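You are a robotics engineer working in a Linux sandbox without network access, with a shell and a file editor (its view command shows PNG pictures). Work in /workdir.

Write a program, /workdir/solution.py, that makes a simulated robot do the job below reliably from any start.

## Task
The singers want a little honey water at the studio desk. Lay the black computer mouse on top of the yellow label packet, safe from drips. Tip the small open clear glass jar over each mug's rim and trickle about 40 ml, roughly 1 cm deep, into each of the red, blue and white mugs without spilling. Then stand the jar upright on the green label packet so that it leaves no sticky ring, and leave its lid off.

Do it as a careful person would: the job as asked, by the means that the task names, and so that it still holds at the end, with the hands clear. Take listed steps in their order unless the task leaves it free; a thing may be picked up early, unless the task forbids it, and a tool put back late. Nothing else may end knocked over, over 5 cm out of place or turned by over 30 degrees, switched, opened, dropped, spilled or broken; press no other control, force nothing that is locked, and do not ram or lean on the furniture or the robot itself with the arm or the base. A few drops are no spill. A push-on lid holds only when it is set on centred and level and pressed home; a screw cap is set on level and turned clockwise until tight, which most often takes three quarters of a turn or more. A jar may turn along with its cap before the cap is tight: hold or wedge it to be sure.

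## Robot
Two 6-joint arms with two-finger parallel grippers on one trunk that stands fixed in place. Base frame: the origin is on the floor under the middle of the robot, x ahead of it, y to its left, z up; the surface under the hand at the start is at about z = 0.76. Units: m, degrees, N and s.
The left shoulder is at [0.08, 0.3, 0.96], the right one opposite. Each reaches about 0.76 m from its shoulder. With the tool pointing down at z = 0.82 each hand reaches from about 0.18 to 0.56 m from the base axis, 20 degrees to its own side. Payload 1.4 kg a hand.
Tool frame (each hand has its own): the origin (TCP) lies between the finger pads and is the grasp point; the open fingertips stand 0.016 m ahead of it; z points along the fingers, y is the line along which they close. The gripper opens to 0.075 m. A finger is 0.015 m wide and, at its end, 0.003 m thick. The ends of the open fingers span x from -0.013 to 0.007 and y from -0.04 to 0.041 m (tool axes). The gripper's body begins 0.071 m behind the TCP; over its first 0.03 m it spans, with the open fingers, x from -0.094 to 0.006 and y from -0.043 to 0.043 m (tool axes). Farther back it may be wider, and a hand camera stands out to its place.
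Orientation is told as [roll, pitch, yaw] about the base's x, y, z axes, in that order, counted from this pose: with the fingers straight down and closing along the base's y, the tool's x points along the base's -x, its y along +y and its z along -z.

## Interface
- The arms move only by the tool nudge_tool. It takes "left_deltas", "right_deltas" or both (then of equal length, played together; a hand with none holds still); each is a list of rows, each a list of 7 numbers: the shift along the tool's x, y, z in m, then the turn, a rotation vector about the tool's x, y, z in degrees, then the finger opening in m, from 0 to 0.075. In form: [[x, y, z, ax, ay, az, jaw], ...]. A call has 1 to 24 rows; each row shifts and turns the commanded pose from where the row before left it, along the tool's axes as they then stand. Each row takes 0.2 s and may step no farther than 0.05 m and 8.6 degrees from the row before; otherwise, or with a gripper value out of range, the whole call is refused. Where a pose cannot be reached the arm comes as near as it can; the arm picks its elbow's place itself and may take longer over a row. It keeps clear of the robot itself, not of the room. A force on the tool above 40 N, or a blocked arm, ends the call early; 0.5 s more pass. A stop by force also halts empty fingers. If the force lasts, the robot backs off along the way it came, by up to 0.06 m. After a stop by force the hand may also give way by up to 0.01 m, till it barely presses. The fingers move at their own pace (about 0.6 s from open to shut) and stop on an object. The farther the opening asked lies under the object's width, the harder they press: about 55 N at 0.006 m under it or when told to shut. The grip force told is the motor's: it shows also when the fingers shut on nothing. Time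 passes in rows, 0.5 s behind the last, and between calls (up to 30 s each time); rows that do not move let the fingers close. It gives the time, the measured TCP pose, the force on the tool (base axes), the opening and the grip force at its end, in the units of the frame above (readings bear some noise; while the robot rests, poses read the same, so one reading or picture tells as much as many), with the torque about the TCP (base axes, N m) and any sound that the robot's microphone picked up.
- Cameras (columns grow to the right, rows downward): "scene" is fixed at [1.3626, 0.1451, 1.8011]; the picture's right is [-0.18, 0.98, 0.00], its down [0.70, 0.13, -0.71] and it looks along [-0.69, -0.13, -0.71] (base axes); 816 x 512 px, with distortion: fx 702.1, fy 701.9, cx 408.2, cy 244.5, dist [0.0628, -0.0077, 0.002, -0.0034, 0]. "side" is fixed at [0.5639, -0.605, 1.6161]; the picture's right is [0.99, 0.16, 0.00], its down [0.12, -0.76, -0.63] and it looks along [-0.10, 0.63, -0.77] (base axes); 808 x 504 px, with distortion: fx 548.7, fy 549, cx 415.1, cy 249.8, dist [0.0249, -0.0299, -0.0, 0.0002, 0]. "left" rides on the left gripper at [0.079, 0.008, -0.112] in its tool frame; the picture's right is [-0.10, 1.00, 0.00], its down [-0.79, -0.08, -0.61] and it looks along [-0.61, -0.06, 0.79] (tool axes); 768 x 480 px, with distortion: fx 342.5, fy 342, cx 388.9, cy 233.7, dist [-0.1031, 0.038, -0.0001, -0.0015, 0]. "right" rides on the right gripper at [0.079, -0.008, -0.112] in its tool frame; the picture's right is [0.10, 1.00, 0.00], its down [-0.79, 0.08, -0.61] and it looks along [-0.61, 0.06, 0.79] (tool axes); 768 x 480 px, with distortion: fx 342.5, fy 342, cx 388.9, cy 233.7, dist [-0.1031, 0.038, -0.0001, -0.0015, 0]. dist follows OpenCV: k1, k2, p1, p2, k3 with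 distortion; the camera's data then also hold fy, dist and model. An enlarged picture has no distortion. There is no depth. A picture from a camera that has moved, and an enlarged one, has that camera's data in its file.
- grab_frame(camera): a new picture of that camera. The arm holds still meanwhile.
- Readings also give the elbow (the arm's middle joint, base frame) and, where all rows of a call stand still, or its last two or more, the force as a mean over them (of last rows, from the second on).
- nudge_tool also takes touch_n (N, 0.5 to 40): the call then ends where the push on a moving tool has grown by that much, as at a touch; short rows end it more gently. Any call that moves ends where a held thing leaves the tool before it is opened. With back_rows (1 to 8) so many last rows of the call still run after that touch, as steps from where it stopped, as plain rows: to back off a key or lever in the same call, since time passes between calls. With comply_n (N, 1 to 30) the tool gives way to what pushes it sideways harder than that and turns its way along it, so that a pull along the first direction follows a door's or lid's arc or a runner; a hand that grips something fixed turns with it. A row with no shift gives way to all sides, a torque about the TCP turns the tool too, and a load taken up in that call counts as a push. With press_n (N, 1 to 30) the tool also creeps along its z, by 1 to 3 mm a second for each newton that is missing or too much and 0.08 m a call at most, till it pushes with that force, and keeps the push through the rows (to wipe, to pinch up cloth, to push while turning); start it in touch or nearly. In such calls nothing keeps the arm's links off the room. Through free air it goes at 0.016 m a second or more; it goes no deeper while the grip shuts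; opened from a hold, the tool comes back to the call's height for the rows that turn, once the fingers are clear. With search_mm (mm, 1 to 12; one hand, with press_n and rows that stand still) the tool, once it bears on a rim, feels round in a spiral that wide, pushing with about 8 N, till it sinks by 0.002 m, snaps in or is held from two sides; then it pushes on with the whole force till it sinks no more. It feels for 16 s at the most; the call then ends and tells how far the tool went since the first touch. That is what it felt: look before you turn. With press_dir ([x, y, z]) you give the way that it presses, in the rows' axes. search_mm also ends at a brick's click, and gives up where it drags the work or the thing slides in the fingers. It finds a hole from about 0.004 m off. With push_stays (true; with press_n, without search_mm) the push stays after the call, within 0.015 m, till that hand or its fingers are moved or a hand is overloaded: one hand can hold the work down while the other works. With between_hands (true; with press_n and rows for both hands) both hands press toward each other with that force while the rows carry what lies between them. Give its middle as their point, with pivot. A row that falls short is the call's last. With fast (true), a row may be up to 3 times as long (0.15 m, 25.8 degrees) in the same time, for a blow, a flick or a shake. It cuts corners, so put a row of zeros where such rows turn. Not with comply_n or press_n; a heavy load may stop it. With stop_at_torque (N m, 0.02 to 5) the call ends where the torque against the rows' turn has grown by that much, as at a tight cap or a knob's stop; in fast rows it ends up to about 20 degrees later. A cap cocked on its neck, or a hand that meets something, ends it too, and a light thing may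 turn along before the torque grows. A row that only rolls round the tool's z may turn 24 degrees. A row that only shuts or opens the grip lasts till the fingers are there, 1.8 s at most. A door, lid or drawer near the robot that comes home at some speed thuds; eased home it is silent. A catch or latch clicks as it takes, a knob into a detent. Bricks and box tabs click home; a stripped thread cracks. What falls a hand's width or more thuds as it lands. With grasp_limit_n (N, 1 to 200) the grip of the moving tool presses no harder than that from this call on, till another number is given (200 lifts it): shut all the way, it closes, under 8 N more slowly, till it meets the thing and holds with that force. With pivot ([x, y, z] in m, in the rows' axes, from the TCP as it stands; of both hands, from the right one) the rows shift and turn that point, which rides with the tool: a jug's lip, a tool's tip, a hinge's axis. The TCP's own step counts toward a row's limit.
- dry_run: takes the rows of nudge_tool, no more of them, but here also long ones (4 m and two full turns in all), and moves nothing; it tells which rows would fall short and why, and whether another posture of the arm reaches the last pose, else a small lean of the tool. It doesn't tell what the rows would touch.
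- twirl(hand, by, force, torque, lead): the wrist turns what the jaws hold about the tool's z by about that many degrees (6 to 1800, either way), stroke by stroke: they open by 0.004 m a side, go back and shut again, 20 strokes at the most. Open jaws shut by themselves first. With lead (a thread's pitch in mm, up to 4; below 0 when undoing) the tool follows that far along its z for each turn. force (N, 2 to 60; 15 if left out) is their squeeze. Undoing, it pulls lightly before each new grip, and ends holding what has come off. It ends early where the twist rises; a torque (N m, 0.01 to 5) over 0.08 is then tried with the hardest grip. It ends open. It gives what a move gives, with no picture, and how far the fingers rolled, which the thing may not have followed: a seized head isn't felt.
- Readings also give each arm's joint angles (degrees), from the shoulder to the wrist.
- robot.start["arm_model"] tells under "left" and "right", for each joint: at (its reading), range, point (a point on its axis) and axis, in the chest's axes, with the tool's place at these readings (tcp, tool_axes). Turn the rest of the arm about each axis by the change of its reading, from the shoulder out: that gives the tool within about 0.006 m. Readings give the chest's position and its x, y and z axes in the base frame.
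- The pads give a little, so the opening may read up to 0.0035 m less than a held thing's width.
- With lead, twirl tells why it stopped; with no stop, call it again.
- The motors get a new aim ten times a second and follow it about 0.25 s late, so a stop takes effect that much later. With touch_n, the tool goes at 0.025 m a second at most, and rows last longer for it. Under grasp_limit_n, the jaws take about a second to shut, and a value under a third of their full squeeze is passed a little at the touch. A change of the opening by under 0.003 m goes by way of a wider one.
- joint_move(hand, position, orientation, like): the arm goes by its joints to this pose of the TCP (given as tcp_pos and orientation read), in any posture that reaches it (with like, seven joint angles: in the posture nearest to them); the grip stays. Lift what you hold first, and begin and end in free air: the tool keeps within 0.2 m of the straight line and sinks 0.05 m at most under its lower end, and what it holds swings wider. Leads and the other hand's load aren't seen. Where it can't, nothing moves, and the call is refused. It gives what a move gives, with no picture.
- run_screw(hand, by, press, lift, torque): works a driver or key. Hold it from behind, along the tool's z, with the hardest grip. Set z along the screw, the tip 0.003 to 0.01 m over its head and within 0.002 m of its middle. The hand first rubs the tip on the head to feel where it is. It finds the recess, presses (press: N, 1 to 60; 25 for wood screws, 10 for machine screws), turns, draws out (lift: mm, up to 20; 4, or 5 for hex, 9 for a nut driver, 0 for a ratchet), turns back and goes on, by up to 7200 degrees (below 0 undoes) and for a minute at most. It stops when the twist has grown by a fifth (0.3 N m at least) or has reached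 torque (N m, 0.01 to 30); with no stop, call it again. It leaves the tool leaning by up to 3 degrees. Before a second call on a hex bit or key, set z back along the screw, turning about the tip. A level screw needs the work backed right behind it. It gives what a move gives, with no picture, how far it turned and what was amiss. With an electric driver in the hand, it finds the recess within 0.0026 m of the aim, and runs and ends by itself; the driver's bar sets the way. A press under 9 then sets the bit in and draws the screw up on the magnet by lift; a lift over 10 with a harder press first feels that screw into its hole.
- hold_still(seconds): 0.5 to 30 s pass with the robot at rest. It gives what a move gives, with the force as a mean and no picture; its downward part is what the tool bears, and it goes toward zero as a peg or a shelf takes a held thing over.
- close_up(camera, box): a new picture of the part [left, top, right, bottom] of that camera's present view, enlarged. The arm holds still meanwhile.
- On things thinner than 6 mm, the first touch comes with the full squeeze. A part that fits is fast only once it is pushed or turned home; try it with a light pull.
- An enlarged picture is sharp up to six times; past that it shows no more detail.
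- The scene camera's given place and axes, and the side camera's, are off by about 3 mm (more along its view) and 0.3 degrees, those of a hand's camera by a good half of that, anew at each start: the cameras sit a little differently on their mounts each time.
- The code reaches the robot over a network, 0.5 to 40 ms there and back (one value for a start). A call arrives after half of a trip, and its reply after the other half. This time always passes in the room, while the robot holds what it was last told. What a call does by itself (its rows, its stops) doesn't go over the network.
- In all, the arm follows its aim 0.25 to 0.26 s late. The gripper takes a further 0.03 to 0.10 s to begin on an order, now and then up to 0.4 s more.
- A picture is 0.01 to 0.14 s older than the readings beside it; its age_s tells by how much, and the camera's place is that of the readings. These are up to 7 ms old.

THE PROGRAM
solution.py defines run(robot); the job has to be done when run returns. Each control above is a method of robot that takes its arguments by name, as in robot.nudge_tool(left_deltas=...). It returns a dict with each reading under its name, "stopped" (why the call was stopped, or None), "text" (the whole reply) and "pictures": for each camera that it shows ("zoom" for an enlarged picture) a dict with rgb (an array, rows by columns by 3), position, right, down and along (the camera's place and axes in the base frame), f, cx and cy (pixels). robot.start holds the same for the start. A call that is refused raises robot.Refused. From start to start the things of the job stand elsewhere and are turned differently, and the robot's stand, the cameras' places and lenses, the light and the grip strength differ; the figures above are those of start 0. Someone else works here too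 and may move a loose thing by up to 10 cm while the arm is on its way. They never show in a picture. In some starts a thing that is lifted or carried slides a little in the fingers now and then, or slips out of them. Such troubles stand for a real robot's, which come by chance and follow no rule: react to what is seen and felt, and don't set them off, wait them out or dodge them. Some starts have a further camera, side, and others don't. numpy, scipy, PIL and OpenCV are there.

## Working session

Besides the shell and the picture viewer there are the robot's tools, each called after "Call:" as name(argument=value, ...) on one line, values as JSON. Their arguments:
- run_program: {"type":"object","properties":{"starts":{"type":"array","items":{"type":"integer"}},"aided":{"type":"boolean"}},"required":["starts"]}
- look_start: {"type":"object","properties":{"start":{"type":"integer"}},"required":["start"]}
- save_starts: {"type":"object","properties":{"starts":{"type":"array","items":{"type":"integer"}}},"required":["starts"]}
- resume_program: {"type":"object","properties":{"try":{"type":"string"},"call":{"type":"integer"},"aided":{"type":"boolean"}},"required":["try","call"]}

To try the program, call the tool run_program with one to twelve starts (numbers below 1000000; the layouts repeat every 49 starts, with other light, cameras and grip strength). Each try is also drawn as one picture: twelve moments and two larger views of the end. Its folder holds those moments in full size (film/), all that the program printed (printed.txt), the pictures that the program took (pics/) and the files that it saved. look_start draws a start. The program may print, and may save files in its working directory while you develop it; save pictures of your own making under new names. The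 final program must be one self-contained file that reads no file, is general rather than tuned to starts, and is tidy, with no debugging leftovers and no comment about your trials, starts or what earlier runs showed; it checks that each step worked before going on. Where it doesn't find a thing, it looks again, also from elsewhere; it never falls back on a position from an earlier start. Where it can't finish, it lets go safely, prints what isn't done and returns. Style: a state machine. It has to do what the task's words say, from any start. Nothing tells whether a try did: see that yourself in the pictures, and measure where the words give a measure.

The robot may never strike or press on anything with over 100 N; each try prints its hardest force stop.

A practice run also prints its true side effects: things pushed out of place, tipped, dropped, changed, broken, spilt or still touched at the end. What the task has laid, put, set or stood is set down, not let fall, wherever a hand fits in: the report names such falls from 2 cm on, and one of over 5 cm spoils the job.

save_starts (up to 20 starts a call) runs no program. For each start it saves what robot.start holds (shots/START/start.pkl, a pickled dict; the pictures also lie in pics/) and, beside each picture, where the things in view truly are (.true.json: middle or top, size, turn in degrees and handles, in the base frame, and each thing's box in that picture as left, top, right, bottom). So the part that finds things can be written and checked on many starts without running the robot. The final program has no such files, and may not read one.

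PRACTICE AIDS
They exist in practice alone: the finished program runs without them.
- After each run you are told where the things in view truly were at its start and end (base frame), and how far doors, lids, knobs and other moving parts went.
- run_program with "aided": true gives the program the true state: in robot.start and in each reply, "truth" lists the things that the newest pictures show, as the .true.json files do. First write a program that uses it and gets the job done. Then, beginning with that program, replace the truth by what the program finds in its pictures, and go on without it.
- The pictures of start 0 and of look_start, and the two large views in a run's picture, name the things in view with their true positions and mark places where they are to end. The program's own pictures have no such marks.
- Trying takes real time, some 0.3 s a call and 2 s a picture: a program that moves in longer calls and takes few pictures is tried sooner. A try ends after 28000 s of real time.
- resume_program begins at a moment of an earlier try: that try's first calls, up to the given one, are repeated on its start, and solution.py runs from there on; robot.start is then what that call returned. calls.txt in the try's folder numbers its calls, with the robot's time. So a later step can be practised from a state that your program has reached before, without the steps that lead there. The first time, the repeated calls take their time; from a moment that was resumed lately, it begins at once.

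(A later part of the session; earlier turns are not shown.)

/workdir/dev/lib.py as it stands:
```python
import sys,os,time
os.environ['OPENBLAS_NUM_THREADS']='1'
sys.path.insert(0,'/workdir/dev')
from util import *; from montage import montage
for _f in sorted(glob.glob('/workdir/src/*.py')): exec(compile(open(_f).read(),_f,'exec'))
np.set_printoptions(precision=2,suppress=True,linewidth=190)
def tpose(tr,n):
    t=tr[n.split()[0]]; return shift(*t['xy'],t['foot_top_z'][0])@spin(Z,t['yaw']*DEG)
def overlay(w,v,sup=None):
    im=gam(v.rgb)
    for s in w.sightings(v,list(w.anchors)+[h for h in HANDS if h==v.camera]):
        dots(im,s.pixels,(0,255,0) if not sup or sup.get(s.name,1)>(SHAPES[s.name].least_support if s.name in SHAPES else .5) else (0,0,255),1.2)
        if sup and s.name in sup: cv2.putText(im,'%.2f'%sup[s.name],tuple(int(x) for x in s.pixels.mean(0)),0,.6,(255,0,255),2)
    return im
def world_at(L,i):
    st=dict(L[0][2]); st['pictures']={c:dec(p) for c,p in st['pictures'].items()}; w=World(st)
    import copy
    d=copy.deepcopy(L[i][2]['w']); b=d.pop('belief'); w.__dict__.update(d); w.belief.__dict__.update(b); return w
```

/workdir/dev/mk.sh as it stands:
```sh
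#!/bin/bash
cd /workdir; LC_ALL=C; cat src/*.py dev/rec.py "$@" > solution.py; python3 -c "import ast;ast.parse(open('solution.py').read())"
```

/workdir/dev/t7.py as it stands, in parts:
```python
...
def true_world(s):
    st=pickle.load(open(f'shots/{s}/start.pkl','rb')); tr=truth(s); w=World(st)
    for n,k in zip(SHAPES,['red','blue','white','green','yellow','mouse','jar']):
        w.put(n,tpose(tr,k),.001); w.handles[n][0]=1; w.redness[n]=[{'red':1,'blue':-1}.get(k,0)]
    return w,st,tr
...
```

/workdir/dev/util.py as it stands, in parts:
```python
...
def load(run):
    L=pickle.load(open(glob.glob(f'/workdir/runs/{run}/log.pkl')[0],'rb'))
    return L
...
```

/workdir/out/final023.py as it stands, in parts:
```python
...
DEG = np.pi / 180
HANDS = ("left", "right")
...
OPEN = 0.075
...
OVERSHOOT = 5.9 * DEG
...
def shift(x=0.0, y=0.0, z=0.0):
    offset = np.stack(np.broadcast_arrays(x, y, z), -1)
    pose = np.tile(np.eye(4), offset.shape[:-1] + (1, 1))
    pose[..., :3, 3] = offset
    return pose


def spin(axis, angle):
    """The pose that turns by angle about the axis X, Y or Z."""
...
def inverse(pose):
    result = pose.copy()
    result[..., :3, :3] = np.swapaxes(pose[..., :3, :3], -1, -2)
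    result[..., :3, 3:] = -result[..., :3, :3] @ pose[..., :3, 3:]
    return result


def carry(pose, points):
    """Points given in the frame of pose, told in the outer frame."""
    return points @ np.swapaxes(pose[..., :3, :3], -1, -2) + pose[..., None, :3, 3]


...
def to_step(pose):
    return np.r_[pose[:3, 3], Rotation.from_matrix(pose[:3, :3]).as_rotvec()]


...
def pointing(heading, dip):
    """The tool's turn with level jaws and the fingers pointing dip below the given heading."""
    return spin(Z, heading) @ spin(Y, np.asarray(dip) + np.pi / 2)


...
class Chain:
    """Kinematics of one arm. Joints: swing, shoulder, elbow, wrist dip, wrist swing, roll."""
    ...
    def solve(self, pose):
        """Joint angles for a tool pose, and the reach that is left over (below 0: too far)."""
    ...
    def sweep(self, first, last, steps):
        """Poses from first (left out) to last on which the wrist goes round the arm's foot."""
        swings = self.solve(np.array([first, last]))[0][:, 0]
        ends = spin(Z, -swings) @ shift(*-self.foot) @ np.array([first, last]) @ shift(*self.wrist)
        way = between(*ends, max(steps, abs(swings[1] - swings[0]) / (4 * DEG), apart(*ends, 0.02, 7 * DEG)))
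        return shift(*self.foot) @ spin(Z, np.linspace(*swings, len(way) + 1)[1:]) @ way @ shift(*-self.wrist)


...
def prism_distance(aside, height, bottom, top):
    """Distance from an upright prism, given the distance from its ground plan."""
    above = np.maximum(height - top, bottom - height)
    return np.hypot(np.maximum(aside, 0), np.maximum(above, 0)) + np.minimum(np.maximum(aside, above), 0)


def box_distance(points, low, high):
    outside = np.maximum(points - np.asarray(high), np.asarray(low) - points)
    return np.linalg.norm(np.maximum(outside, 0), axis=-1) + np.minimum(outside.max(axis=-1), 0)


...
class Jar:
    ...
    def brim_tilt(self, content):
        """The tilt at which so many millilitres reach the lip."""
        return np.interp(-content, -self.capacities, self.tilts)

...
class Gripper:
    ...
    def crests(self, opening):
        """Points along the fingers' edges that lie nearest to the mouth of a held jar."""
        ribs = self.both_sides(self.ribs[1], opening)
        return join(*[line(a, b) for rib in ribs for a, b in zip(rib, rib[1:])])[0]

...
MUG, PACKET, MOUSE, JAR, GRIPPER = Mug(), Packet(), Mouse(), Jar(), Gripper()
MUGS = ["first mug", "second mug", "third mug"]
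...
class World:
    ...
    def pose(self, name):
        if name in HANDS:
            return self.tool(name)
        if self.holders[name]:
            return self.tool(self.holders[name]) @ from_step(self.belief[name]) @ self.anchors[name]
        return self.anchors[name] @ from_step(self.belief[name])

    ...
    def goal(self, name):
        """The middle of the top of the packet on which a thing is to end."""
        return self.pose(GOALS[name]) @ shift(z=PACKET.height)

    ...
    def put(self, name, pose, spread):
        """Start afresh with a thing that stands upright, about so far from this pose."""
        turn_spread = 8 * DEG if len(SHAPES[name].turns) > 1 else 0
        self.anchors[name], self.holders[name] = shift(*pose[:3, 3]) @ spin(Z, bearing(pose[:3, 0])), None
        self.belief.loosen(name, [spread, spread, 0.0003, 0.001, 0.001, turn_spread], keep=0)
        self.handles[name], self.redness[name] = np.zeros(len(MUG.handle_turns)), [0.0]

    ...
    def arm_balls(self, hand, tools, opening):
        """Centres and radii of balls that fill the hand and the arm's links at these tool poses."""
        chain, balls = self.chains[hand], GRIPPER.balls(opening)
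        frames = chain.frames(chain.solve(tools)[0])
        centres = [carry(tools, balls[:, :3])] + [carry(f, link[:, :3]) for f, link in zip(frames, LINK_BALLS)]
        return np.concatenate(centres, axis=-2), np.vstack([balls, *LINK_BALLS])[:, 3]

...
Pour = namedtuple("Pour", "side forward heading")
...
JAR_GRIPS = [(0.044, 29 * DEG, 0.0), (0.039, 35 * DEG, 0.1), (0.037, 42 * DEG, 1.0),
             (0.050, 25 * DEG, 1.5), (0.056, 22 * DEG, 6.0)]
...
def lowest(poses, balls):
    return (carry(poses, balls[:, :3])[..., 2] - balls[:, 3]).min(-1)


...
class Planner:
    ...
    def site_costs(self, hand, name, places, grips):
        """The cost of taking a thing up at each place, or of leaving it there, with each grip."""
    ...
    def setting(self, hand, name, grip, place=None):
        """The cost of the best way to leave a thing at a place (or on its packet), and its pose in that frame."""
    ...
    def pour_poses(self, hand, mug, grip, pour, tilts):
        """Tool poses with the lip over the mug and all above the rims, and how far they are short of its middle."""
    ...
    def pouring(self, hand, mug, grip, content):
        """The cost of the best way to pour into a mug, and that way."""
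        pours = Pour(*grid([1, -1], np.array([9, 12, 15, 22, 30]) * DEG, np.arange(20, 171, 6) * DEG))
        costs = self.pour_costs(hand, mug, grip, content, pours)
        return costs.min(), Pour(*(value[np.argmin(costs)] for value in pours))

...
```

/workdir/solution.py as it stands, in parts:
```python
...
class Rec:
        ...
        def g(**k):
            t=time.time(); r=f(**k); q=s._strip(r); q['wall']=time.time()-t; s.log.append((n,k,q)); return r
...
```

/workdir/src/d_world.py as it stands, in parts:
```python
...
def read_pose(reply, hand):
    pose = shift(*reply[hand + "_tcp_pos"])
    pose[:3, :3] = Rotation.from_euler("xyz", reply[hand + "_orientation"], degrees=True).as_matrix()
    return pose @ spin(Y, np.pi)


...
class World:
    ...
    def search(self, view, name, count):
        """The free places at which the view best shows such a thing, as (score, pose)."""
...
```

Call:
resume_program(try="023_start41", call=59, aided=true)

```text
start 41: the program ran to its end; ended at 88 s after 6 calls; force stops 0; side effects: mouse is still touched; picture: runs/025_start41/film.png
truly, at the start (base frame, m): computer mouse middle [0.257, 0.576, 0.777], turned 164.0 degrees; label packet middle [0.236, 0.328, 0.77], turned -150.0 degrees; honey jar middle [0.409, 0.407, 0.808], turned -2.0 degrees; mug middle [0.501, 0.531, 0.807], turned 35.0 degrees; mug middle [0.622, 0.328, 0.807], turned 38.0 degrees; mug middle [0.544, 0.089, 0.807], turned 60.0 degrees; label packet middle [0.495, 0.339, 0.77], turned 45.0 degrees; enter key middle [0.093, 0.65, 0.779], slid to -0.0 (shut 0.0, open 0.002); keyboard d five key middle [0.33, 0.736, 0.8], turned to -0.0 degrees (shut 0.0, open 2.0); keyboard a four key middle [0.277,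 0.789, 0.8], turned to -0.0 degrees (shut 0.0, open 2.0); keyboard c five key middle [0.317, 0.761, 0.8], turned to -0.0 degrees (shut 0.0, open 2.0); keyboard b four key middle [0.302, 0.776, 0.8], turned to -0.0 degrees (shut 0.0, open 2.0); keyboard g four key middle [0.26, 0.807, 0.8], turned to -0.0 degrees (shut 0.0, open 2.0); keyboard e five key middle [0.355, 0.723, 0.8], turned to -0.0 degrees (shut 0.0, open 2.0); keyboard f five key middle [0.37, 0.708, 0.8], turned to -0.0 degrees (shut 0.0, open 2.0); keyboard g five key middle [0.383, 0.683, 0.8], turned to -0.0 degrees (shut 0.0, open 2.0)
truly, at the end (base frame, m): computer mouse middle [0.235, 0.327, 0.901], turned 119.0 degrees; label packet middle [0.236, 0.328, 0.77], turned -150.0 degrees; honey jar middle [0.409, 0.407, 0.808], turned -2.0 degrees; mug middle [0.501, 0.531, 0.807], turned 35.0 degrees; mug middle [0.622, 0.328, 0.807], turned 38.0 degrees; mug middle [0.544, 0.089, 0.807], turned 60.0 degrees; label packet middle [0.495, 0.339, 0.77], turned 45.0 degrees; enter key middle [0.093, 0.65, 0.779], slid to -0.0 (shut 0.0, open 0.002); keyboard a five key middle [0.401, 0.666, 0.8], turned to -0.0 degrees (shut 0.0, open 2.0); keyboard b five key middle [0.426, 0.652, 0.8], turned to -0.0 degrees (shut 0.0, open 2.0); keyboard c six key middle [0.446, 0.64, 0.8], turned to -0.0 degrees (shut 0.0, open 2.0); keyboard g five key middle [0.383, 0.683, 0.8], turned to -0.0 degrees (shut 0.0, open 2.0); desk writing board middle [0.574, 0.286, 0.679], slid to 0.0 (shut 0.0, open 0.32); keyboard f five key middle [0.37, 0.708, 0.8], turned to -0.0 degrees (shut 0.0, open 2.0); keyboard a sharp five key middle [0.438, 0.685, 0.808], turned to -0.0 degrees (shut 0.0, open 2.0); keyboard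 e five key middle [0.355, 0.723, 0.8], turned to -0.0 degrees (shut 0.0, open 2.0)
truly, parts that move: enter key slides from 0 (shut) to 2 (open) mm: -0 at the start, -0 to -0 on the way, -0 at the end; keyboard d five key turns from 0 (shut) to 2 (open) degrees: -0 at the start, -0 to -0 on the way, -0 at the end; keyboard a four key turns from 0 (shut) to 2 (open) degrees: -0 at the start, -0 to -0 on the way, -0 at the end; keyboard c five key turns from 0 (shut) to 2 (open) degrees: -0 at the start, -0 to -0 on the way, -0 at the end; keyboard b four key turns from 0 (shut) to 2 (open) degrees: -0 at the start, -0 to -0 on the way, -0 at the end; keyboard g four key turns from 0 (shut) to 2 (open) degrees: -0 at the start, -0 to -0 on the way, -0 at the end; keyboard e five key turns from 0 (shut) to 2 (open) degrees: -0 at the start, -0 to -0 on the way, -0 at the end; keyboard f five key turns from 0 (shut) to 2 (open) degrees: -0 at the start, -0 to -0 on the way, -0 at the end
```

```bash
cd /workdir; cp out/final023.py solution.py; tr -s ' ' < runs/025_start41/printed.txt | cut -c1-900
```

```text
[[-0.864 -0.458 0.208 0.234]
 [-0.435 0.888 0.15 0.327]
 [-0.254 0.039 -0.966 0.902]
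 [ 0. 0. 0. 1. ]] [-6.9, -23.2, 0.0, 140.0, 50.2, 97.1, 19.4]
{'stopped': None, 'text': "left hand would fall short: row 1, 2, 3, 4, 5, 6, 7, 8, 9, 10 (row 1: the arm would meet the robot's body; short by 0.006 m and 0.0 degrees; another posture of the arm reaches the last pose)", 'left hand would fall short': "row 1, 2, 3, 4, 5, 6, 7, 8, 9, 10 (row 1: the arm would meet the robot's body; short by 0.006 m and 0.0 degrees; another posture of the arm reaches the last pose)", 'truth': [{'name': 'computer mouse', 'centre': [0.237, 0.328, 0.903], 'size': [0.066, 0.097, 0.035], 'yaw': 119.0, 'tilt': 1, 'foot_top_z': [0.885, 0.922]}, {'name': 'label packet', 'centre': [0.236, 0.328, 0.77], 'size': [0.11, 0.07, 0.02], 'yaw': -150.0, 'tilt': 0, 'foot_top_z': [0.76, 0.78]}, {'name': 'honey jar', 'centre': [0.409, 0.407, 0.808], 'size': [0.07, 0.07, 0.096], 'yaw': -2.0, 'tilt': 0, 'foot_top_z': [0.76, 0.856]}, {'name': 'mug', 'centre': [0.501, 0.531, 0.807], 
0.01 left hand would fall short: row 4, 5, 6, 7, 8, 9, 10, 11 (row 4: the arm would meet the robot's body; short by 0.005 m and 0.0 degrees; another posture of the arm reaches the last pose)
0.02 every row is in reach
0.03 every row is in reach
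0.05 every row is in reach
time: 87.5
left_tcp_pos: [0.2317, 0.3263, 0.8994]
left_orientation: [2.4, -14.4, 26.6]
left_ft_force: [-0.6, 2.3, 0.5]
left_torque: [0.03, 0.11, -0.03]
left_opening: 0.0647
left_grasp_force: 53.7
left_joint angles: [-6.7, -23.2, 0.0, 140.6, 49.9, 97.2, 19.4]
left_elbow: [-0.023, 0.2899, 1.2031]
left hand out of reach, approached as far as the arm can: row 1 (row 1: the arm would meet the robot's body; short by 0.007 m and 0.0 degrees)
right_tcp_pos: [0.2738, -0.5554, 1.0025]
right_orientation: [0.2, -20.7, -50.2]
right_ft_force: [1.8, -1.4, -0.4]
right_torque: [0.05, -0.02, -0.02]
right_opening: 0.075
right_grasp_force: 0.1
right_joint angles: [-50.1, 3.8, 0.0, 95.5, 59.9, 89.8, 0.0]
right_elbow: [0.0841, -0.329, 1.2229]
left joints allow a turn about the tool's z of: [0.0, -100.0]
chest position: [0.0001, -0.0001, 0.9599]
chest axes: [[1.0, 0.0, 0.0], [0.0, 1.0, 0.0], [0.0, 0.0, 1.0]]
 
```

```bash
cd /workdir; sed -n '/^class Jar/,$p' src/b_shapes.py; grep -n -A14 'def arm_balls' src/d_world.py; cat > dev/e11.py <<'E'

import re
def main(robot):
    st=robot.start; rng=np.random.default_rng(0); out=[]
    for n in range(420):
        h=HANDS[n%2]; ch=Chain(st['arm_model'][h],np.array(st['chest position'])); T=read_pose(st,h)
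        while 1:
            sw=rng.uniform(-75,110)*DEG*(1 if h=='left' else -1); z=rng.uniform(.77,.96)
            R=pointing(rng.uniform(-80,80)*DEG,rng.uniform(22,125)*DEG)
            P=shift(*ch.foot[:2],z)@spin(Z,sw)@shift(np.arange(.44,.1,-.002))@R
            q,sp=ch.solve(P); ok=((q>ch.limits[:,0])&(q<ch.limits[:,1])).all(1)
            if ok.sum()<20: continue
            i=np.flatnonzero(ok); P=P[i[0]:i[-1]+1]
            if min(carry(P[-1],np.array([[0,0,0],ch.wrist]))[:,0])<.24: break
        def first(Q):
            Q=[T,*Q]; rows=[[*(to_step(inverse(a)@b)/np.repeat([1,DEG],3)).tolist(),OPEN] for a,b in zip(Q,Q[1:])]
            t=robot._r.dry_run(**{h+'_deltas':rows})['text']; m=re.search(r'\(row (\d+): ([^;]*)',t)
            return (int(m[1])-1,m[2]) if m else (None,'')
        pre=list(ch.sweep(T,P[0],4)); pre=[pre[int(k*(len(pre)-1)/4)] for k in (1,2,3)]
        idx=np.unique(np.linspace(0,len(P)-1,21).round().astype(int))
        k,why=first(pre+list(P[idx]))
        if k is None: out.append((h,P[-1],'free')); continue
        if k<4: out.append((h,P[0],'early '+why)); continue
        a,b=idx[k-4],idx[k-3]; k2,why2=first(pre+[P[0],P[a//2]]+list(P[a:b+1]))
        out.append((h,P[b if k2 is None else a+max(k2-5,0)],why2 or why))
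    pickle.dump(out,open('body.pkl','wb'))
E
dev/mk.sh dev/e11.py
```

```text
class Jar:
    radius, height = 0.035, 0.096
    width, lip_radius, highest_grip, neck = 0.07, 0.026, 0.0625, 0.088
    weight, balance, touch = 1.67, 0.037, 0.0
    turns, least_tint, tint_weight, least_support = [0.0], 0.0, 0.1, 0.58
    inside = [(0.0323, 0.005), (0.0323, 0.065), (0.0245, 0.08), (0.0245, 0.096)]
    full_level = 0.0545

    def __init__(self):
        rings = [(0.035, 0.002), (0.035, 0.024), (0.035, 0.046), (0.035, 0.066), (0.029, 0.082), (0.028, 0.095)]
        points = np.vstack([arc(radius, z, spacing=0.018)[0] for radius, z in rings])
        self.balls = np.c_[points, np.zeros(len(points))]
        self.full = 1e6 * np.pi * self.inside[0][0] ** 2 * (self.full_level - self.inside[0][1])
        self.tilts = np.arange(30, 100) * DEG
        self.capacities = np.array([self.capacity(tilt) for tilt in self.tilts])

    def capacity(self, tilt):
        """The millilitres that stay in the tilted jar."""
        radii, heights = np.transpose(self.inside)
        z = np.linspace(heights[0], heights[-1], 200)
        radius = np.interp(z, heights, radii)
        wet = np.clip(((heights[-1] - z) / np.tan(tilt) - radii[-1]) / radius, -1, 1)
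        return 1e6 * np.ptp(z) * np.mean(radius ** 2 * (np.arccos(-wet) + wet * np.sqrt(1 - wet ** 2)))

    def brim_tilt(self, content):
        """The tilt at which so many millilitres reach the lip."""
        return np.interp(-content, -self.capacities, self.tilts)

    def outline(self, eye):
        near = bearing(eye)
        return join(flanks(eye, (self.radius, 0.007), (self.radius, 0.063)),
                    flanks(eye, (0.0342, 0.067), (0.028, 0.079)),
                    flanks(eye, (0.027, 0.083), (0.0272, 0.095)),
                    arc(0.034, 0.0035, near, 1.3),
                    tube_edge(eye, arc(0.0255, 0.0945, near + np.pi, 1.6), 0.0013),
                    arc(0.0255, 0.0955, near, 1.3),
                    arc(0.0283, 0.0812, near, 1.5))

    def skin(self, eye):
        return np.vstack([arc(self.radius, z, bearing(eye), 1.1, 0.015)[0] for z in (0.015, 0.03, 0.045, 0.06)])

    def distance(self, points):
        radius = np.hypot(points[..., 0], points[..., 1])
        return np.minimum(prism_distance(radius - self.radius, points[..., 2], 0, 0.072),
                          prism_distance(radius - 0.029, points[..., 2], 0, self.height))


class Gripper:
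    """The hand in the tool frame. A finger's y is counted outward from its pad."""
    pad_edge = np.array([(0.0052, 0, 0.0144), (-0.0038, 0, 0.0145), (-0.0192, 0, -0.0027), (-0.0342, 0, -0.0272)])
    back_edge = np.array([(0.0043, 0.0038, 0.0177), (0.0043, 0.0081, -0.007), (0.0043, 0.0111, -0.0152),
                          (0.0043, 0.0252, -0.0481)])
    ribs = [[(0.006, 0.002, 0.016), (0.006, 0.008, -0.009), (0.006, 0.026, -0.05), (0.006, 0.026, -0.072)],
            [(-0.005, 0.002, 0.016), (-0.02, 0.003, -0.003), (-0.05, 0.013, -0.045), (-0.09, 0.026, -0.06)],
            [(0.006, 0, 0.004), (0.006, 0, -0.06)], [(-0.02, 0.026, -0.064), (-0.09, 0.026, -0.072)]]
    body = [*[(x, y, -0.075, 0.014) for x in (-0.082, -0.056, -0.03, -0.006) for y in (-0.034, -0.011, 0.011, 0.034)],
            (-0.044, 0, -0.105, 0.034), (-0.044, 0, -0.135, 0.034), (-0.044, 0, -0.166, 0.036),
            (0.0, 0, -0.128, 0.012), (0.022, 0, -0.128, 0.012), (0.044, 0, -0.128, 0.012),
            (0.064, 0, -0.126, 0.014), (0.086, -0.008, -0.121, 0.021), (0.086, 0.008, -0.121, 0.021)]

    @staticmethod
    def both_sides(points, opening):
        return [(np.asarray(points) + [0, opening / 2, 0]) * [1, side, 1] for side in (-1, 1)]

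    def outline(self, opening):
        edges = self.both_sides(self.pad_edge, opening) + self.both_sides(self.back_edge, opening)
        return join(*[line(a, b, 0.003) for edge in edges for a, b in zip(edge, edge[1:])])

    def crests(self, opening):
        """Points along the fingers' edges that lie nearest to the mouth of a held jar."""
        ribs = self.both_sides(self.ribs[1], opening)
        return join(*[line(a, b) for rib in ribs for a, b in zip(rib, rib[1:])])[0]

    def pieces(self, opening):
        """Convex pieces that together block the hand camera's view."""
        root = [(-0.07, 0, -0.07), (0.006, 0, -0.07), (0.006, 0.028, -0.068), (-0.09, 0.028, -0.08)]
        plate = np.stack(grid([-0.09, 0.006], [-0.05, 0.05], [-0.12, -0.062]), 1)
        return [*self.both_sides([*self.pad_edge[:3], *self.back_edge[:2]], opening),
                *self.both_sides([*self.pad_edge[2:], *self.back_edge[1:], *root], opening), plate]

    def balls(self, opening):
        """Balls (x, y, z, radius) that stand for the hand when clearances are worked out."""
        finger = [np.linspace(a, b, 1 + int(np.linalg.norm(np.subtract(a, b)) / 0.02), endpoint=False)
                  for rib in self.ribs for a, b in zip(rib, rib[1:] + rib[-1:])]
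        points = np.vstack(self.both_sides(np.vstack(finger), opening))
        return np.vstack([np.c_[points, np.zeros(len(points))], self.body])


MUG, PACKET, MOUSE, JAR, GRIPPER = Mug(), Packet(), Mouse(), Jar(), Gripper()
MUGS = ["first mug", "second mug", "third mug"]
SHAPES = {**dict.fromkeys(MUGS, MUG), "green packet": PACKET, "yellow packet": PACKET, "mouse": MOUSE, "jar": JAR}
SKINS = {**dict.fromkeys(MUGS, "white"), "green packet": "green", "yellow packet": "yellow",
         "mouse": "black", "jar": "wood"}


176:    def arm_balls(self, hand, tools, opening):
177-        """Centres and radii of balls that fill the hand and the arm's links at these tool poses."""
178-        chain, balls = self.chains[hand], GRIPPER.balls(opening)
179-        frames = chain.frames(chain.solve(tools)[0])
180-        centres = [carry(tools, balls[:, :3])] + [carry(f, link[:, :3]) for f, link in zip(frames, LINK_BALLS)]
181-        return np.concatenate(centres, axis=-2), np.vstack([balls, *LINK_BALLS])[:, 3]
182-
183-    def sightings(self, view, names):
184-        def arm_keys(hand):
185-            return [(error, hand) for error in ARM_ERRORS if hand in HANDS]
186-
187-        camera, found = view.camera, []
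188-        eye = self.eye(camera)
189-        undo = inverse(eye)
190-        eye_slopes = self.belief.slopes(lambda: self.eye(camera), [("mount", camera), *arm_keys(camera)])
```

Call:
resume_program(try="023_start41", call=2, aided=true)

```text
start 41: the program ran to its end; ended at 13 s after 758 calls; force stops 0; side effects: none; picture: runs/026_start41/film.png
truly, at the start (base frame, m): computer mouse middle [0.257, 0.576, 0.777], turned 164.0 degrees; label packet middle [0.236, 0.328, 0.77], turned -150.0 degrees; honey jar middle [0.409, 0.407, 0.808], turned -2.0 degrees; mug middle [0.501, 0.531, 0.807], turned 35.0 degrees; mug middle [0.622, 0.328, 0.807], turned 38.0 degrees; mug middle [0.544, 0.089, 0.807], turned 60.0 degrees; label packet middle [0.495, 0.339, 0.77], turned 45.0 degrees; enter key middle [0.093, 0.65, 0.779], slid to -0.0 (shut 0.0, open 0.002); keyboard d five key middle [0.33, 0.736, 0.8], turned to -0.0 degrees (shut 0.0, open 2.0); keyboard a four key middle [0.277, 0.789, 0.8], turned to -0.0 degrees (shut 0.0, open 2.0); keyboard c five key middle [0.317, 0.761, 0.8], turned to -0.0 degrees (shut 0.0, open 2.0); keyboard b four key middle [0.302, 0.776, 0.8], turned to -0.0 degrees (shut 0.0, open 2.0); keyboard g four key middle [0.26, 0.807, 0.8], turned to -0.0 degrees (shut 0.0, open 2.0); keyboard e five key middle [0.355, 0.723, 0.8], turned to -0.0 degrees (shut 0.0, open 2.0); keyboard f five key middle [0.37, 0.708, 0.8], turned to -0.0 degrees (shut 0.0, open 2.0); keyboard g five key middle [0.383, 0.683, 0.8], turned to -0.0 degrees (shut 0.0, open 2.0)
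truly, at the end (base frame, m): computer mouse middle [0.257, 0.576, 0.777], turned 164.0 degrees; label packet middle [0.236, 0.328, 0.77], turned -150.0 degrees; honey jar middle [0.409, 0.407, 0.808], turned -2.0 degrees; mug middle [0.501, 0.531, 0.807], turned 35.0 degrees; mug middle [0.622, 0.328, 0.807], turned 38.0 degrees; mug middle [0.544, 0.089, 0.807], turned 60.0 degrees; label packet middle [0.495, 0.339, 0.77], turned 45.0 degrees; enter key middle [0.093, 0.65, 0.779], slid to -0.0 (shut 0.0, open 0.002); keyboard d five key middle [0.33, 0.736, 0.8], turned to -0.0 degrees (shut 0.0, open 2.0); keyboard a four key middle [0.277, 0.789, 0.8], turned to -0.0 degrees (shut 0.0, open 2.0); keyboard c five key middle [0.317, 0.761, 0.8], turned to -0.0 degrees (shut 0.0, open 2.0); keyboard b four key middle [0.302, 0.776, 0.8], turned to -0.0 degrees (shut 0.0, open 2.0); keyboard g four key middle [0.26, 0.807, 0.8], turned to -0.0 degrees (shut 0.0, open 2.0); keyboard e five key middle [0.355, 0.723, 0.8], turned to -0.0 degrees (shut 0.0, open 2.0); keyboard f five key middle [0.37, 0.708, 0.8], turned to -0.0 degrees (shut 0.0, open 2.0); keyboard g five key middle [0.383, 0.683, 0.8], turned to -0.0 degrees (shut 0.0, open 2.0)
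truly, parts that move: enter key slides from 0 (shut) to 2 (open) mm: -0 at the start, -0 to -0 on the way, -0 at the end; keyboard d five key turns from 0 (shut) to 2 (open) degrees: -0 at the start, -0 to -0 on the way, -0 at the end; keyboard a four key turns from 0 (shut) to 2 (open) degrees: -0 at the start, -0 to -0 on the way, -0 at the end; keyboard c five key turns from 0 (shut) to 2 (open) degrees: -0 at the start, -0 to -0 on the way, -0 at the end; keyboard b four key turns from 0 (shut) to 2 (open) degrees: -0 at the start, -0 to -0 on the way, -0 at the end; keyboard g four key turns from 0 (shut) to 2 (open) degrees: -0 at the start, -0 to -0 on the way, -0 at the end; keyboard e five key turns from 0 (shut) to 2 (open) degrees: -0 at the start, -0 to -0 on the way, -0 at the end; keyboard f five key turns from 0 (shut) to 2 (open) degrees: -0 at the start, -0 to -0 on the way, -0 at the end
```

```bash
cd /workdir; cp out/final023.py solution.py; cat > dev/t33.py <<'E'
from lib import *
from t7 import true_world
from collections import Counter
from scipy.optimize import least_squares
D=pickle.load(open('runs/026_start41/body.pkl','rb')); print(Counter(d[2] for d in D))
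w,st,tr=true_world(41)
B=[d for d in D if d[2].startswith('the arm would meet')]; F=[d for d in D if d[2]=='free']
def balls(D): 
    C=np.array([w.arm_balls(h,P,OPEN)[0] for h,P,_ in D]); return C,w.arm_balls('left',D[0][1],OPEN)[1]
C,r=balls(B); CF,_=balls(F)
gap=lambda p,C:(box_distance(C,(-1,-p[1],0),(p[0],p[1],p[2]))-r).min(1)-p[3]
s=least_squares(lambda p:gap(p,C),[.13,.37,.86,.02],loss='cauchy',f_scale=.003); g=gap(s.x,C)*1e3
print(s.x*1e3,np.percentile(g,[0,5,25,50,75,85,95,100]),'free',np.sort(gap(s.x,CF))[:8]*1e3)
nh=len(GRIPPER.balls(OPEN))
for k in np.argsort(-g)[:25]:
    h,P,why=B[k]; q=w.chains[h].solve(P)[0]; print(h[0],why[14:],P[:3,3],'gap %.0f'%g[k],'col %.0f'%((np.linalg.norm(C[k,:nh,:2]-w.chains[h].foot[:2],axis=1)-r[:nh]).min()*1e3),(q/DEG).round())
print(np.sort([(np.linalg.norm(CF[k,:nh,:2]-w.chains[F[k][0]].foot[:2],axis=1)-r[:nh]).min()*1e3 for k in range(len(F))])[:10])
E
python3 dev/t33.py; python3 dev/t7.py "[36,37,38,39,40,41,42,43,44,45,46]" 2>&1 | sed 's/ roll.*|/ |/'
```

```text
Counter({"the arm would meet the robot's body": 335, 'free': 71, "early the arm would meet the robot's body": 11, 'joint 3 at its end (1 is at the shoulder)': 3})
[ 936.88 1206.81 1659.8  -781.69] [-26.27 -17.33  -4.     0.98  11.19  31.21  50.74  67.15] free [-26.71 -18.38 -13.22 -12.17 -12.12 -10.14  -6.78  -3.67]
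l meet the robot's body [0.23 0.32 0.95] gap 67 col 22 [   6. -127.  123.   70.   -0.    0.]
l meet the robot's body [0.27 0.32 0.91] gap 66 col 62 [  -1. -125.  134.   50.   14.  -21.]
l meet the robot's body [0.25 0.33 0.93] gap 65 col 59 [  -4. -133.  134.   56.   23.  -30.]
r meet the robot's body [ 0.14 -0.37  0.96] gap 64 col 39 [ -49. -130.  120.   96.   20.  -80.]
l meet the robot's body [0.06 0.5  0.93] gap 60 col 41 [  89. -126.  128.   59.    3.   -6.]
r meet the robot's body [ 0.14 -0.15  0.95] gap 60 col 19 [  56. -136.  128.   66.    9.  -14.]
l meet the robot's body [0.13 0.22 0.95] gap 60 col 63 [ -19. -109.  117.   96.   -9.  -33.]
l meet the robot's body [0.08 0.46 0.95] gap 59 col 12 [  84. -132.  124.   72.   -5.   11.]
l meet the robot's body [0.1  0.39 0.95] gap 58 col 55 [  92. -108.  117.   95.   -8.  -29.]
l meet the robot's body [0.06 0.41 0.95] gap 57 col 5 [  91. -133.  123.   86.    4.  -16.]
l meet the robot's body [0.13 0.38 0.95] gap 57 col 54 [  75. -116.  119.   94.   -6.  -42.]
l meet the robot's body [0.07 0.44 0.95] gap 55 col 27 [  74. -140.  128.   77.   17.  -31.]
r meet the robot's body [ 0.17 -0.43  0.95] gap 55 col 33 [ -70. -146.  135.   63.   27.  -30.]
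r meet the robot's body [ 0.15 -0.26  0.95] gap 54 col 58 [  -0. -114.  119.   93.    7.   36.]
r meet the robot's body [ 0.15 -0.37  0.95] gap 53 col 45 [ -43. -128.  122.   91.  -11.   65.]
l meet the robot's body [0.17 0.27 0.95] gap 52 col 37 [ -34. -133.  125.   92.   27.  -76.]
r meet the robot's body [ 0.05 -0.41  0.95] gap 52 col 38 [-116. -138.  126.   89.   25.  -64.]
l meet the robot's body [0.14 0.4  0.94] gap 50 col 44 [   5. -126.  130.   97.   49. -105.]
l meet the robot's body [0.16 0.3  0.94] gap 48 col 53 [ -33. -111.  121.   93.   11.   38.]
r meet the robot's body [ 0.16 -0.46  0.94] gap 47 col 57 [ -41. -137.  134.   58.  -27.   33.]
r meet the robot's body [ 0.05 -0.42  0.94] gap 47 col 41 [-124. -136.  128.   89.   34.  -75.]
l meet the robot's body [0.22 0.37 0.93] gap 46 col 32 [  23. -121.  124.   67.   -1.    2.]
r meet the robot's body [ 0.16 -0.39  0.94] gap 46 col 48 [   9. -122.  130.   98.  -51.  111.]
l meet the robot's body [0.21 0.39 0.94] gap 46 col 26 [  32. -128.  126.   66.   -5.    9.]
l meet the robot's body [0.19 0.4  0.94] gap 44 col 21 [  35. -124.  124.   71.    2.   -5.]
[ 5.01 13.95 16.24 16.55 18.12 19.28 19.53 22.2  24.69 26.16]
36 M 4.7 l dip 50 | J 4.1 r n3P z44 take 0.0 set 0.0 (0.8 +1 12 86 4)(3.3 +1 12 92 10)(0.0 +1 15 98 0) 4s
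37 M 2.5 l dip 75 | J 3.3 r n3P z44 take 0.0 set 0.0 (3.3 +1 12 92 11)(0.0 +1 15 98 0)(0.0 +1 15 98 0) 5s
38 M 3.1 l dip 60 | J 1.2 r n3P z44 take 0.0 set 0.0 (0.7 -1 12 86 4)(0.4 +1 15 86 3)(0.0 +1 15 98 0) 3s
39 M 3.3 l dip 60 | J 2.7 l n3P z44 take 0.0 set 0.0 (0.0 +1 15 98 0)(2.7 +1 15 92 9)(0.0 +1 15 98 0) 3s
40 M 2.7 l dip 60 | J 0.0 r n3P z44 take 0.0 set 0.0 (0.0 +1 15 92 0)(0.0 +1 15 98 0)(0.0 +1 15 98 0) 4s
41 M 2.5 l dip 75 | J 0.1 l n3P z44 take 0.0 set 0.0 (0.0 +1 15 98 0)(0.0 +1 15 98 0)(0.0 +1 15 98 0) 4s
42 M 2.5 l dip 75 | J 0.1 l n3P z44 take 0.0 set 0.0 (0.1 +1 15 86 2)(0.0 +1 15 98 0)(0.0 +1 15 98 0) 4s
43 M 2.5 l dip 75 | J 0.0 r n3P z44 take 0.0 set 0.0 (0.0 +1 15 98 0)(0.0 +1 15 92 0)(0.0 +1 15 98 0) 4s
44 M 2.5 l dip 75 | J 0.0 r n3P z44 take 0.0 set 0.0 (0.0 +1 15 98 0)(0.0 +1 15 98 0)(0.0 +1 15 98 0) 4s
45 M 6.2 l dip 50 | J 31.9 l n1O z55 take 0.4 set 0.0 (8.6 -1 9 98 18) 2s
46 M 2.5 l dip 75 | J 0.0 r n3P z44 take 0.0 set 0.0 (0.0 +1 15 98 0)(0.0 +1 15 98 0)(0.0 +1 15 98 0) 4s
```

```bash
cd /workdir; python3 - <<'E'
s=open('dev/t33.py').read(); s=s[:s.index('gap=lambda')]
s+='''
nh=len(GRIPPER.balls(OPEN)); C,CF,r=C[:,:nh],CF[:,:nh],r[:nh]
def parts(p,C):
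    a=(box_distance(C,(-1,-p[1],0),(p[0],p[1],p[2]))-r).min(1)-p[3]
    b=(prism_distance(np.hypot(C[...,0]-.06,np.abs(C[...,1])-.3)-p[4],C[...,2],0,p[5])-r).min(1)-p[3]
    return a,b
gap=lambda p,C:np.minimum(*parts(p,C))
for x0 in ([.13,.37,.86,.02,.04,1],[.14,.4,.89,.01,.03,.95]):
    s=least_squares(lambda p:gap(p,C),x0,loss='cauchy',f_scale=.004,bounds=([.08,.3,.8,0,0,.9],[.2,.5,.95,.04,.07,1.1])); g=gap(s.x,C)*1e3
    print(s.x*1e3,np.percentile(g,[0,5,25,50,75,85,95,100]),'free',np.sort(gap(s.x,CF))[:8]*1e3)
a,b=parts(s.x,C)
for k in [*np.argsort(-g)[:14],*np.argsort(g)[:6]]:
    h,P,why=B[k]; q=w.chains[h].solve(P)[0]; j=(box_distance(C[k],(-1,-s.x[1],0),s.x[:3])-r).argmin(); print(h[0],P[:3,3],'gap %.0f %.0f'%(a[k]*1e3,b[k]*1e3),(q/DEG).round(),GRIPPER.balls(OPEN)[j]*1e3,C[k,j]*1e3)
'''
open('dev/t33.py','w').write(s)
E
python3 dev/t33.py
```

```text
Counter({"the arm would meet the robot's body": 335, 'free': 71, "early the arm would meet the robot's body": 11, 'joint 3 at its end (1 is at the shoulder)': 3})
[156.72 427.47 862.87   0.    55.74 989.91] [-33.11 -19.03  -4.57  -0.34   3.08   4.77  12.27  54.91] free [-18.72 -12.33 -11.47  -8.14  -4.91  -3.44  -3.19  -3.14]
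[156.44 427.27 864.03   0.    55.68 989.91] [-33.05 -18.93  -4.79  -0.29   3.08   4.79  11.59  53.74] free [-18.45 -12.63 -12.27  -8.08  -4.91  -4.3   -3.38  -3.19]
r [ 0.13 -0.07  0.93] gap 54 132 [ 96. -76.  97.  88. -24. -49.] [-5.  39.5 16.   0. ] [ 116.88 -105.5   917.77]
l [0.13 0.39 0.93] gap 47 37 [  56. -116.  123.   83.    0.   -5.] [ 6.  39.5 16.   0. ] [ 88.03 404.52 911.21]
l [0.06 0.41 0.95] gap 71 29 [  91. -133.  123.   86.    4.  -16.] [  6.  -39.5  16.    0. ] [ 96.25 416.29 935.52]
r [ 0.16 -0.2   0.93] gap 49 23 [  42. -119.  123.   76.   -1.    7.] [ 6.  39.5 16.   0. ] [ 138.49 -172.33  913.47]
r [ 0.07 -0.41  0.9 ] gap 23 28 [ -98. -105.  125.   81.    4.   19.] [ -5.  -39.5  16.    0. ] [  34.08 -390.87  886.64]
r [ 0.05 -0.41  0.9 ] gap 23 20 [-117.  -85.  118.   87.   11.   19.] [ -5.  -39.5  16.    0. ] [  32.46 -379.25  887.31]
r [ 0.12 -0.2   0.9 ] gap 24 20 [ 91. -96. 123.  83. -13. -31.] [ -5.  -39.5  16.    0. ] [ 150.86 -178.21  887.73]
r [ 0.09 -0.19  0.91] gap 27 17 [  82. -117.  128.   79.    0.  -20.] [  6.  -39.5  16.    0. ] [ 130.54 -191.92  890.99]
r [ 0.22 -0.24  0.92] gap 20 16 [  67. -135.  143.   68.  -59.   73.] [  86.   -8. -121.   21.] [  73.79 -208.56  905.09]
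l [0.23 0.32 0.95] gap 99 16 [   6. -127.  123.   70.   -0.    0.] [ 6.  39.5 16.   0. ] [225.66 358.43 934.32]
l [0.08 0.54 0.89] gap 14 15 [  86. -133.  151.   21.   -1.    1.] [  86.   -8. -121.   21.] [ 73.48 390.91 899.39]
l [0.08 0.46 0.95] gap 76 14 [  84. -132.  124.   72.   -5.   11.] [  6.  -39.5  16.    0. ] [121.22 447.86 937.39]
r [ 0.1  -0.19  0.91] gap 25 14 [  81. -116.  128.   77.    1.  -26.] [  6.  -39.5  16.    0. ] [ 134.45 -180.91  889.32]
r [ 0.08 -0.43  0.89] gap 13 40 [-98. -83. 116.  84.  10.  19.] [ -5.  -39.5  16.    0. ] [  51.5  -403.69  877.48]
l [0.22 0.23 0.86] gap 12 -33 [ -13. -143.  153.   42.  -17.   20.] [  86.   -8. -121.   21.] [101.42 313.68 897.12]
r [ 0.03 -0.52  0.78] gap -33 78 [-131.  -74.  144.   17.   61.  -87.] [  86.    8. -121.   21.] [ -70.26 -415.37  765.66]
r [ 0.02 -0.52  0.79] gap -32 80 [-134.  -74.  140.   30.   62.  -96.] [  86.    8. -121.   21.] [ -82.39 -415.9   775.29]
r [ 0.13 -0.14  0.91] gap -3 -26 [  27. -168.  156.   54.   51.  -35.] [  86.   -8. -121.   21.] [ 123.97 -285.5   882.08]
r [ 0.25 -0.25  0.89] gap -12 -25 [   5. -167.  161.   37.   15.   -8.] [  86.   -8. -121.   21.] [ 116.84 -310.08  872.84]
r [ 0.26 -0.34  0.91] gap 20 -25 [ -10. -159.  153.   39.   -3.    2.] [  86.   -8. -121.   21.] [ 109.54 -314.75  905.29]
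```

```bash
cd /workdir; cat > dev/t34.py <<'E'
from lib import *
from t7 import true_world
for s in eval(sys.argv[1]):
    w,st,tr=true_world(s); P=Planner(w); w.put('mouse',w.goal('mouse')@spin(Z,np.pi/2),.001); print(s)
    for hand in HANDS:
        for height,dip,cost in JAR_GRIPS:
            grips = shift(z=height) @ pointing(np.arange(0, 360, 4) * DEG, dip) @ shift(z=-0.004)
            t=P.site_costs(hand,'jar',w.pose('jar'),grips); g=grips[np.argmin(t)]; o=''
            for k in range(3): c,p=P.pouring(hand,MUGS[k],g,160-40*k); o+=f'({c:.1f} {min(P.pour_poses(hand,MUGS[k],g,Pour(sd,9*DEG,hd*DEG),np.array([JAR.brim_tilt(160-40*k),JAR.brim_tilt(120-40*k)+OVERSHOOT]))[1].max() for sd in (1,-1) for hd in range(60,130,4))*1000:.0f})'
            print(hand[0],height,'take %.1f set %.1f'%(t.min(),P.setting(hand,'jar',g)[0]),o)
E
python3 dev/t34.py "[47,45]"
```

```text
47
l 0.044 take 0.0 set 0.0 (inf 38)(inf 84)(2.3 0)
l 0.039 take 0.0 set 0.0 (inf 50)(inf 95)(3.8 3)
l 0.037 take 0.0 set 1.3 (inf 64)(inf 106)(10.7 7)
l 0.05 take 0.1 set 0.0 (inf 29)(inf 77)(0.8 0)
l 0.056 take 0.4 set 0.0 (26.1 23)(inf 71)(0.1 0)
r 0.044 take 0.0 set 0.0 (inf 42)(0.0 0)(0.0 0)
r 0.039 take 0.0 set 0.0 (inf 55)(0.4 0)(0.0 0)
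r 0.037 take 0.0 set 0.0 (inf 69)(4.4 0)(0.7 0)
r 0.05 take 0.1 set 0.0 (inf 34)(0.0 0)(0.0 0)
r 0.056 take 0.4 set 0.0 (inf 28)(0.0 0)(0.0 0)
45
l 0.044 take 0.0 set 0.0 (inf 33)(inf 97)(3.1 4)
l 0.039 take 0.0 set 0.0 (inf 45)(inf 108)(5.3 8)
l 0.037 take 0.0 set 0.5 (inf 59)(inf 119)(20.2 12)
l 0.05 take 0.1 set 0.0 (32.3 24)(inf 90)(2.4 1)
l 0.056 take 0.4 set 0.0 (8.6 18)(inf 85)(1.5 0)
r 0.044 take 0.0 set 0.0 (inf 102)(2.5 1)(0.0 0)
r 0.039 take 0.0 set 0.0 (inf 114)(4.1 6)(0.0 0)
r 0.037 take 0.0 set 0.0 (inf 128)(15.6 10)(0.7 0)
r 0.05 take 0.1 set 0.0 (inf 93)(0.8 0)(0.0 0)
r 0.056 take 0.4 set 0.0 (inf 87)(0.1 0)(0.0 0)
```

View /workdir/shots/47/pics/000_side.png

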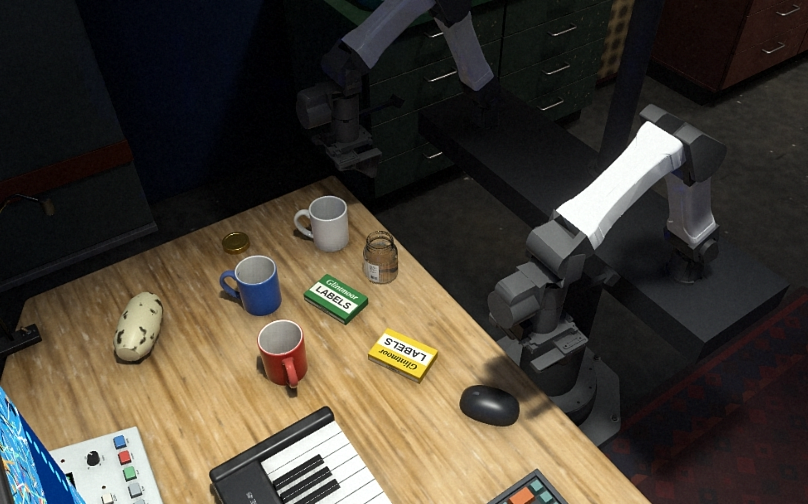

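```bash
cd /workdir; cat > dev/t35.py <<'E'
from lib import *
from t7 import true_world
w,st,tr=true_world(47); P=Planner(w); w.put('mouse',w.goal('mouse')@spin(Z,np.pi/2),.001); hand='left'
print(w.chains[hand].lengths*1e3,w.chains[hand].wrist*1e3,JAR.brim_tilt(np.array([162,122,82,42]))/DEG)
for height,dip,dep in [(.05,25,.004),(.056,22,.004),(.056,21,.004),(.056,21,.006),(.058,20,.005),(.06,19,.004)]:
    g=shift(z=height)@pointing(0,dip*DEG)@shift(z=-dep); print(height,dip,dep,'low %.1f'%(lowest(g,P.hand_balls)*1e3))
    for fw in (0,3,6,9,12):
        hd=np.arange(60,130,2)*DEG; S=P.pour_poses(hand,MUGS[0],g,Pour(np.ones_like(hd),fw*DEG+0*hd,hd),np.array([57,60,65,71,80])*DEG)[1]; k=S[:,1].argmin()
        stream=spin(Z,np.pi/2-fw*DEG)@shift(.038,0,.093); gap=np.linalg.norm(stream[:3,3]-carry(g,GRIPPER.crests(.07)),axis=1).min()
        print('   fw',fw,'hd %.0f'%(hd[k]/DEG),(S[k]*1e3).round(),'gap %.1f'%(gap*1e3))
E
python3 dev/t35.py
```

```text
[ 20.   264.04 252.29  74.03] [ -44.      0.06 -166.34] [57.33 65.1  73.05 82.15]
0.05 25 0.004 low 3.9
   fw 0 hd 106 [20. 18. 16. 14. 12.] gap 9.9
   fw 3 hd 106 [23. 21. 18. 15. 12.] gap 11.3
   fw 6 hd 104 [26. 24. 21. 18. 15.] gap 12.9
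   fw 9 hd 102 [30. 28. 25. 21. 18.] gap 14.7
   fw 12 hd 102 [34. 32. 29. 25. 20.] gap 16.4
0.056 22 0.004 low 2.1
   fw 0 hd 106 [14. 13. 11. 10.  9.] gap 8.1
   fw 3 hd 104 [17. 15. 13. 11. 10.] gap 9.8
   fw 6 hd 102 [20. 18. 16. 13. 11.] gap 11.4
   fw 9 hd 102 [24. 22. 19. 16. 12.] gap 12.9
   fw 12 hd 100 [28. 26. 23. 20. 16.] gap 14.6
0.056 21 0.004 low -0.5
   fw 0 hd 104 [13. 11. 11. 10.  9.] gap 8.6
   fw 3 hd 104 [15. 14. 11. 10.  9.] gap 10.3
   fw 6 hd 102 [18. 17. 14. 11. 10.] gap 11.8
   fw 9 hd 100 [22. 20. 18. 15. 12.] gap 13.4
   fw 12 hd 100 [26. 25. 22. 18. 14.] gap 15.1
0.056 21 0.006 low 0.2
   fw 0 hd 104 [11. 11. 10.  9.  8.] gap 9.8
   fw 3 hd 104 [14. 12. 11. 10.  9.] gap 11.2
   fw 6 hd 102 [17. 15. 12. 11. 10.] gap 12.9
   fw 9 hd 100 [20. 19. 16. 13. 11.] gap 14.6
   fw 12 hd 100 [25. 23. 20. 16. 13.] gap 16.2
0.058 20 0.005 low -0.7
   fw 0 hd 104 [11. 10.  9.  9.  8.] gap 8.4
   fw 3 hd 102 [13. 11. 10. 10.  9.] gap 10.0
   fw 6 hd 102 [16. 14. 11. 10.  9.] gap 11.7
   fw 9 hd 100 [19. 18. 15. 12. 10.] gap 13.3
   fw 12 hd 98 [23. 22. 19. 16. 13.] gap 14.8
0.06 19 0.004 low -1.6
   fw 0 hd 104 [10. 10.  9.  9.  8.] gap 7.2
   fw 3 hd 102 [12. 11. 10.  9.  8.] gap 8.9
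   fw 6 hd 102 [15. 13. 11. 10.  9.] gap 10.3
   fw 9 hd 100 [18. 17. 14. 11. 10.] gap 11.9
   fw 12 hd 98 [23. 21. 18. 15. 12.] gap 13.6
```

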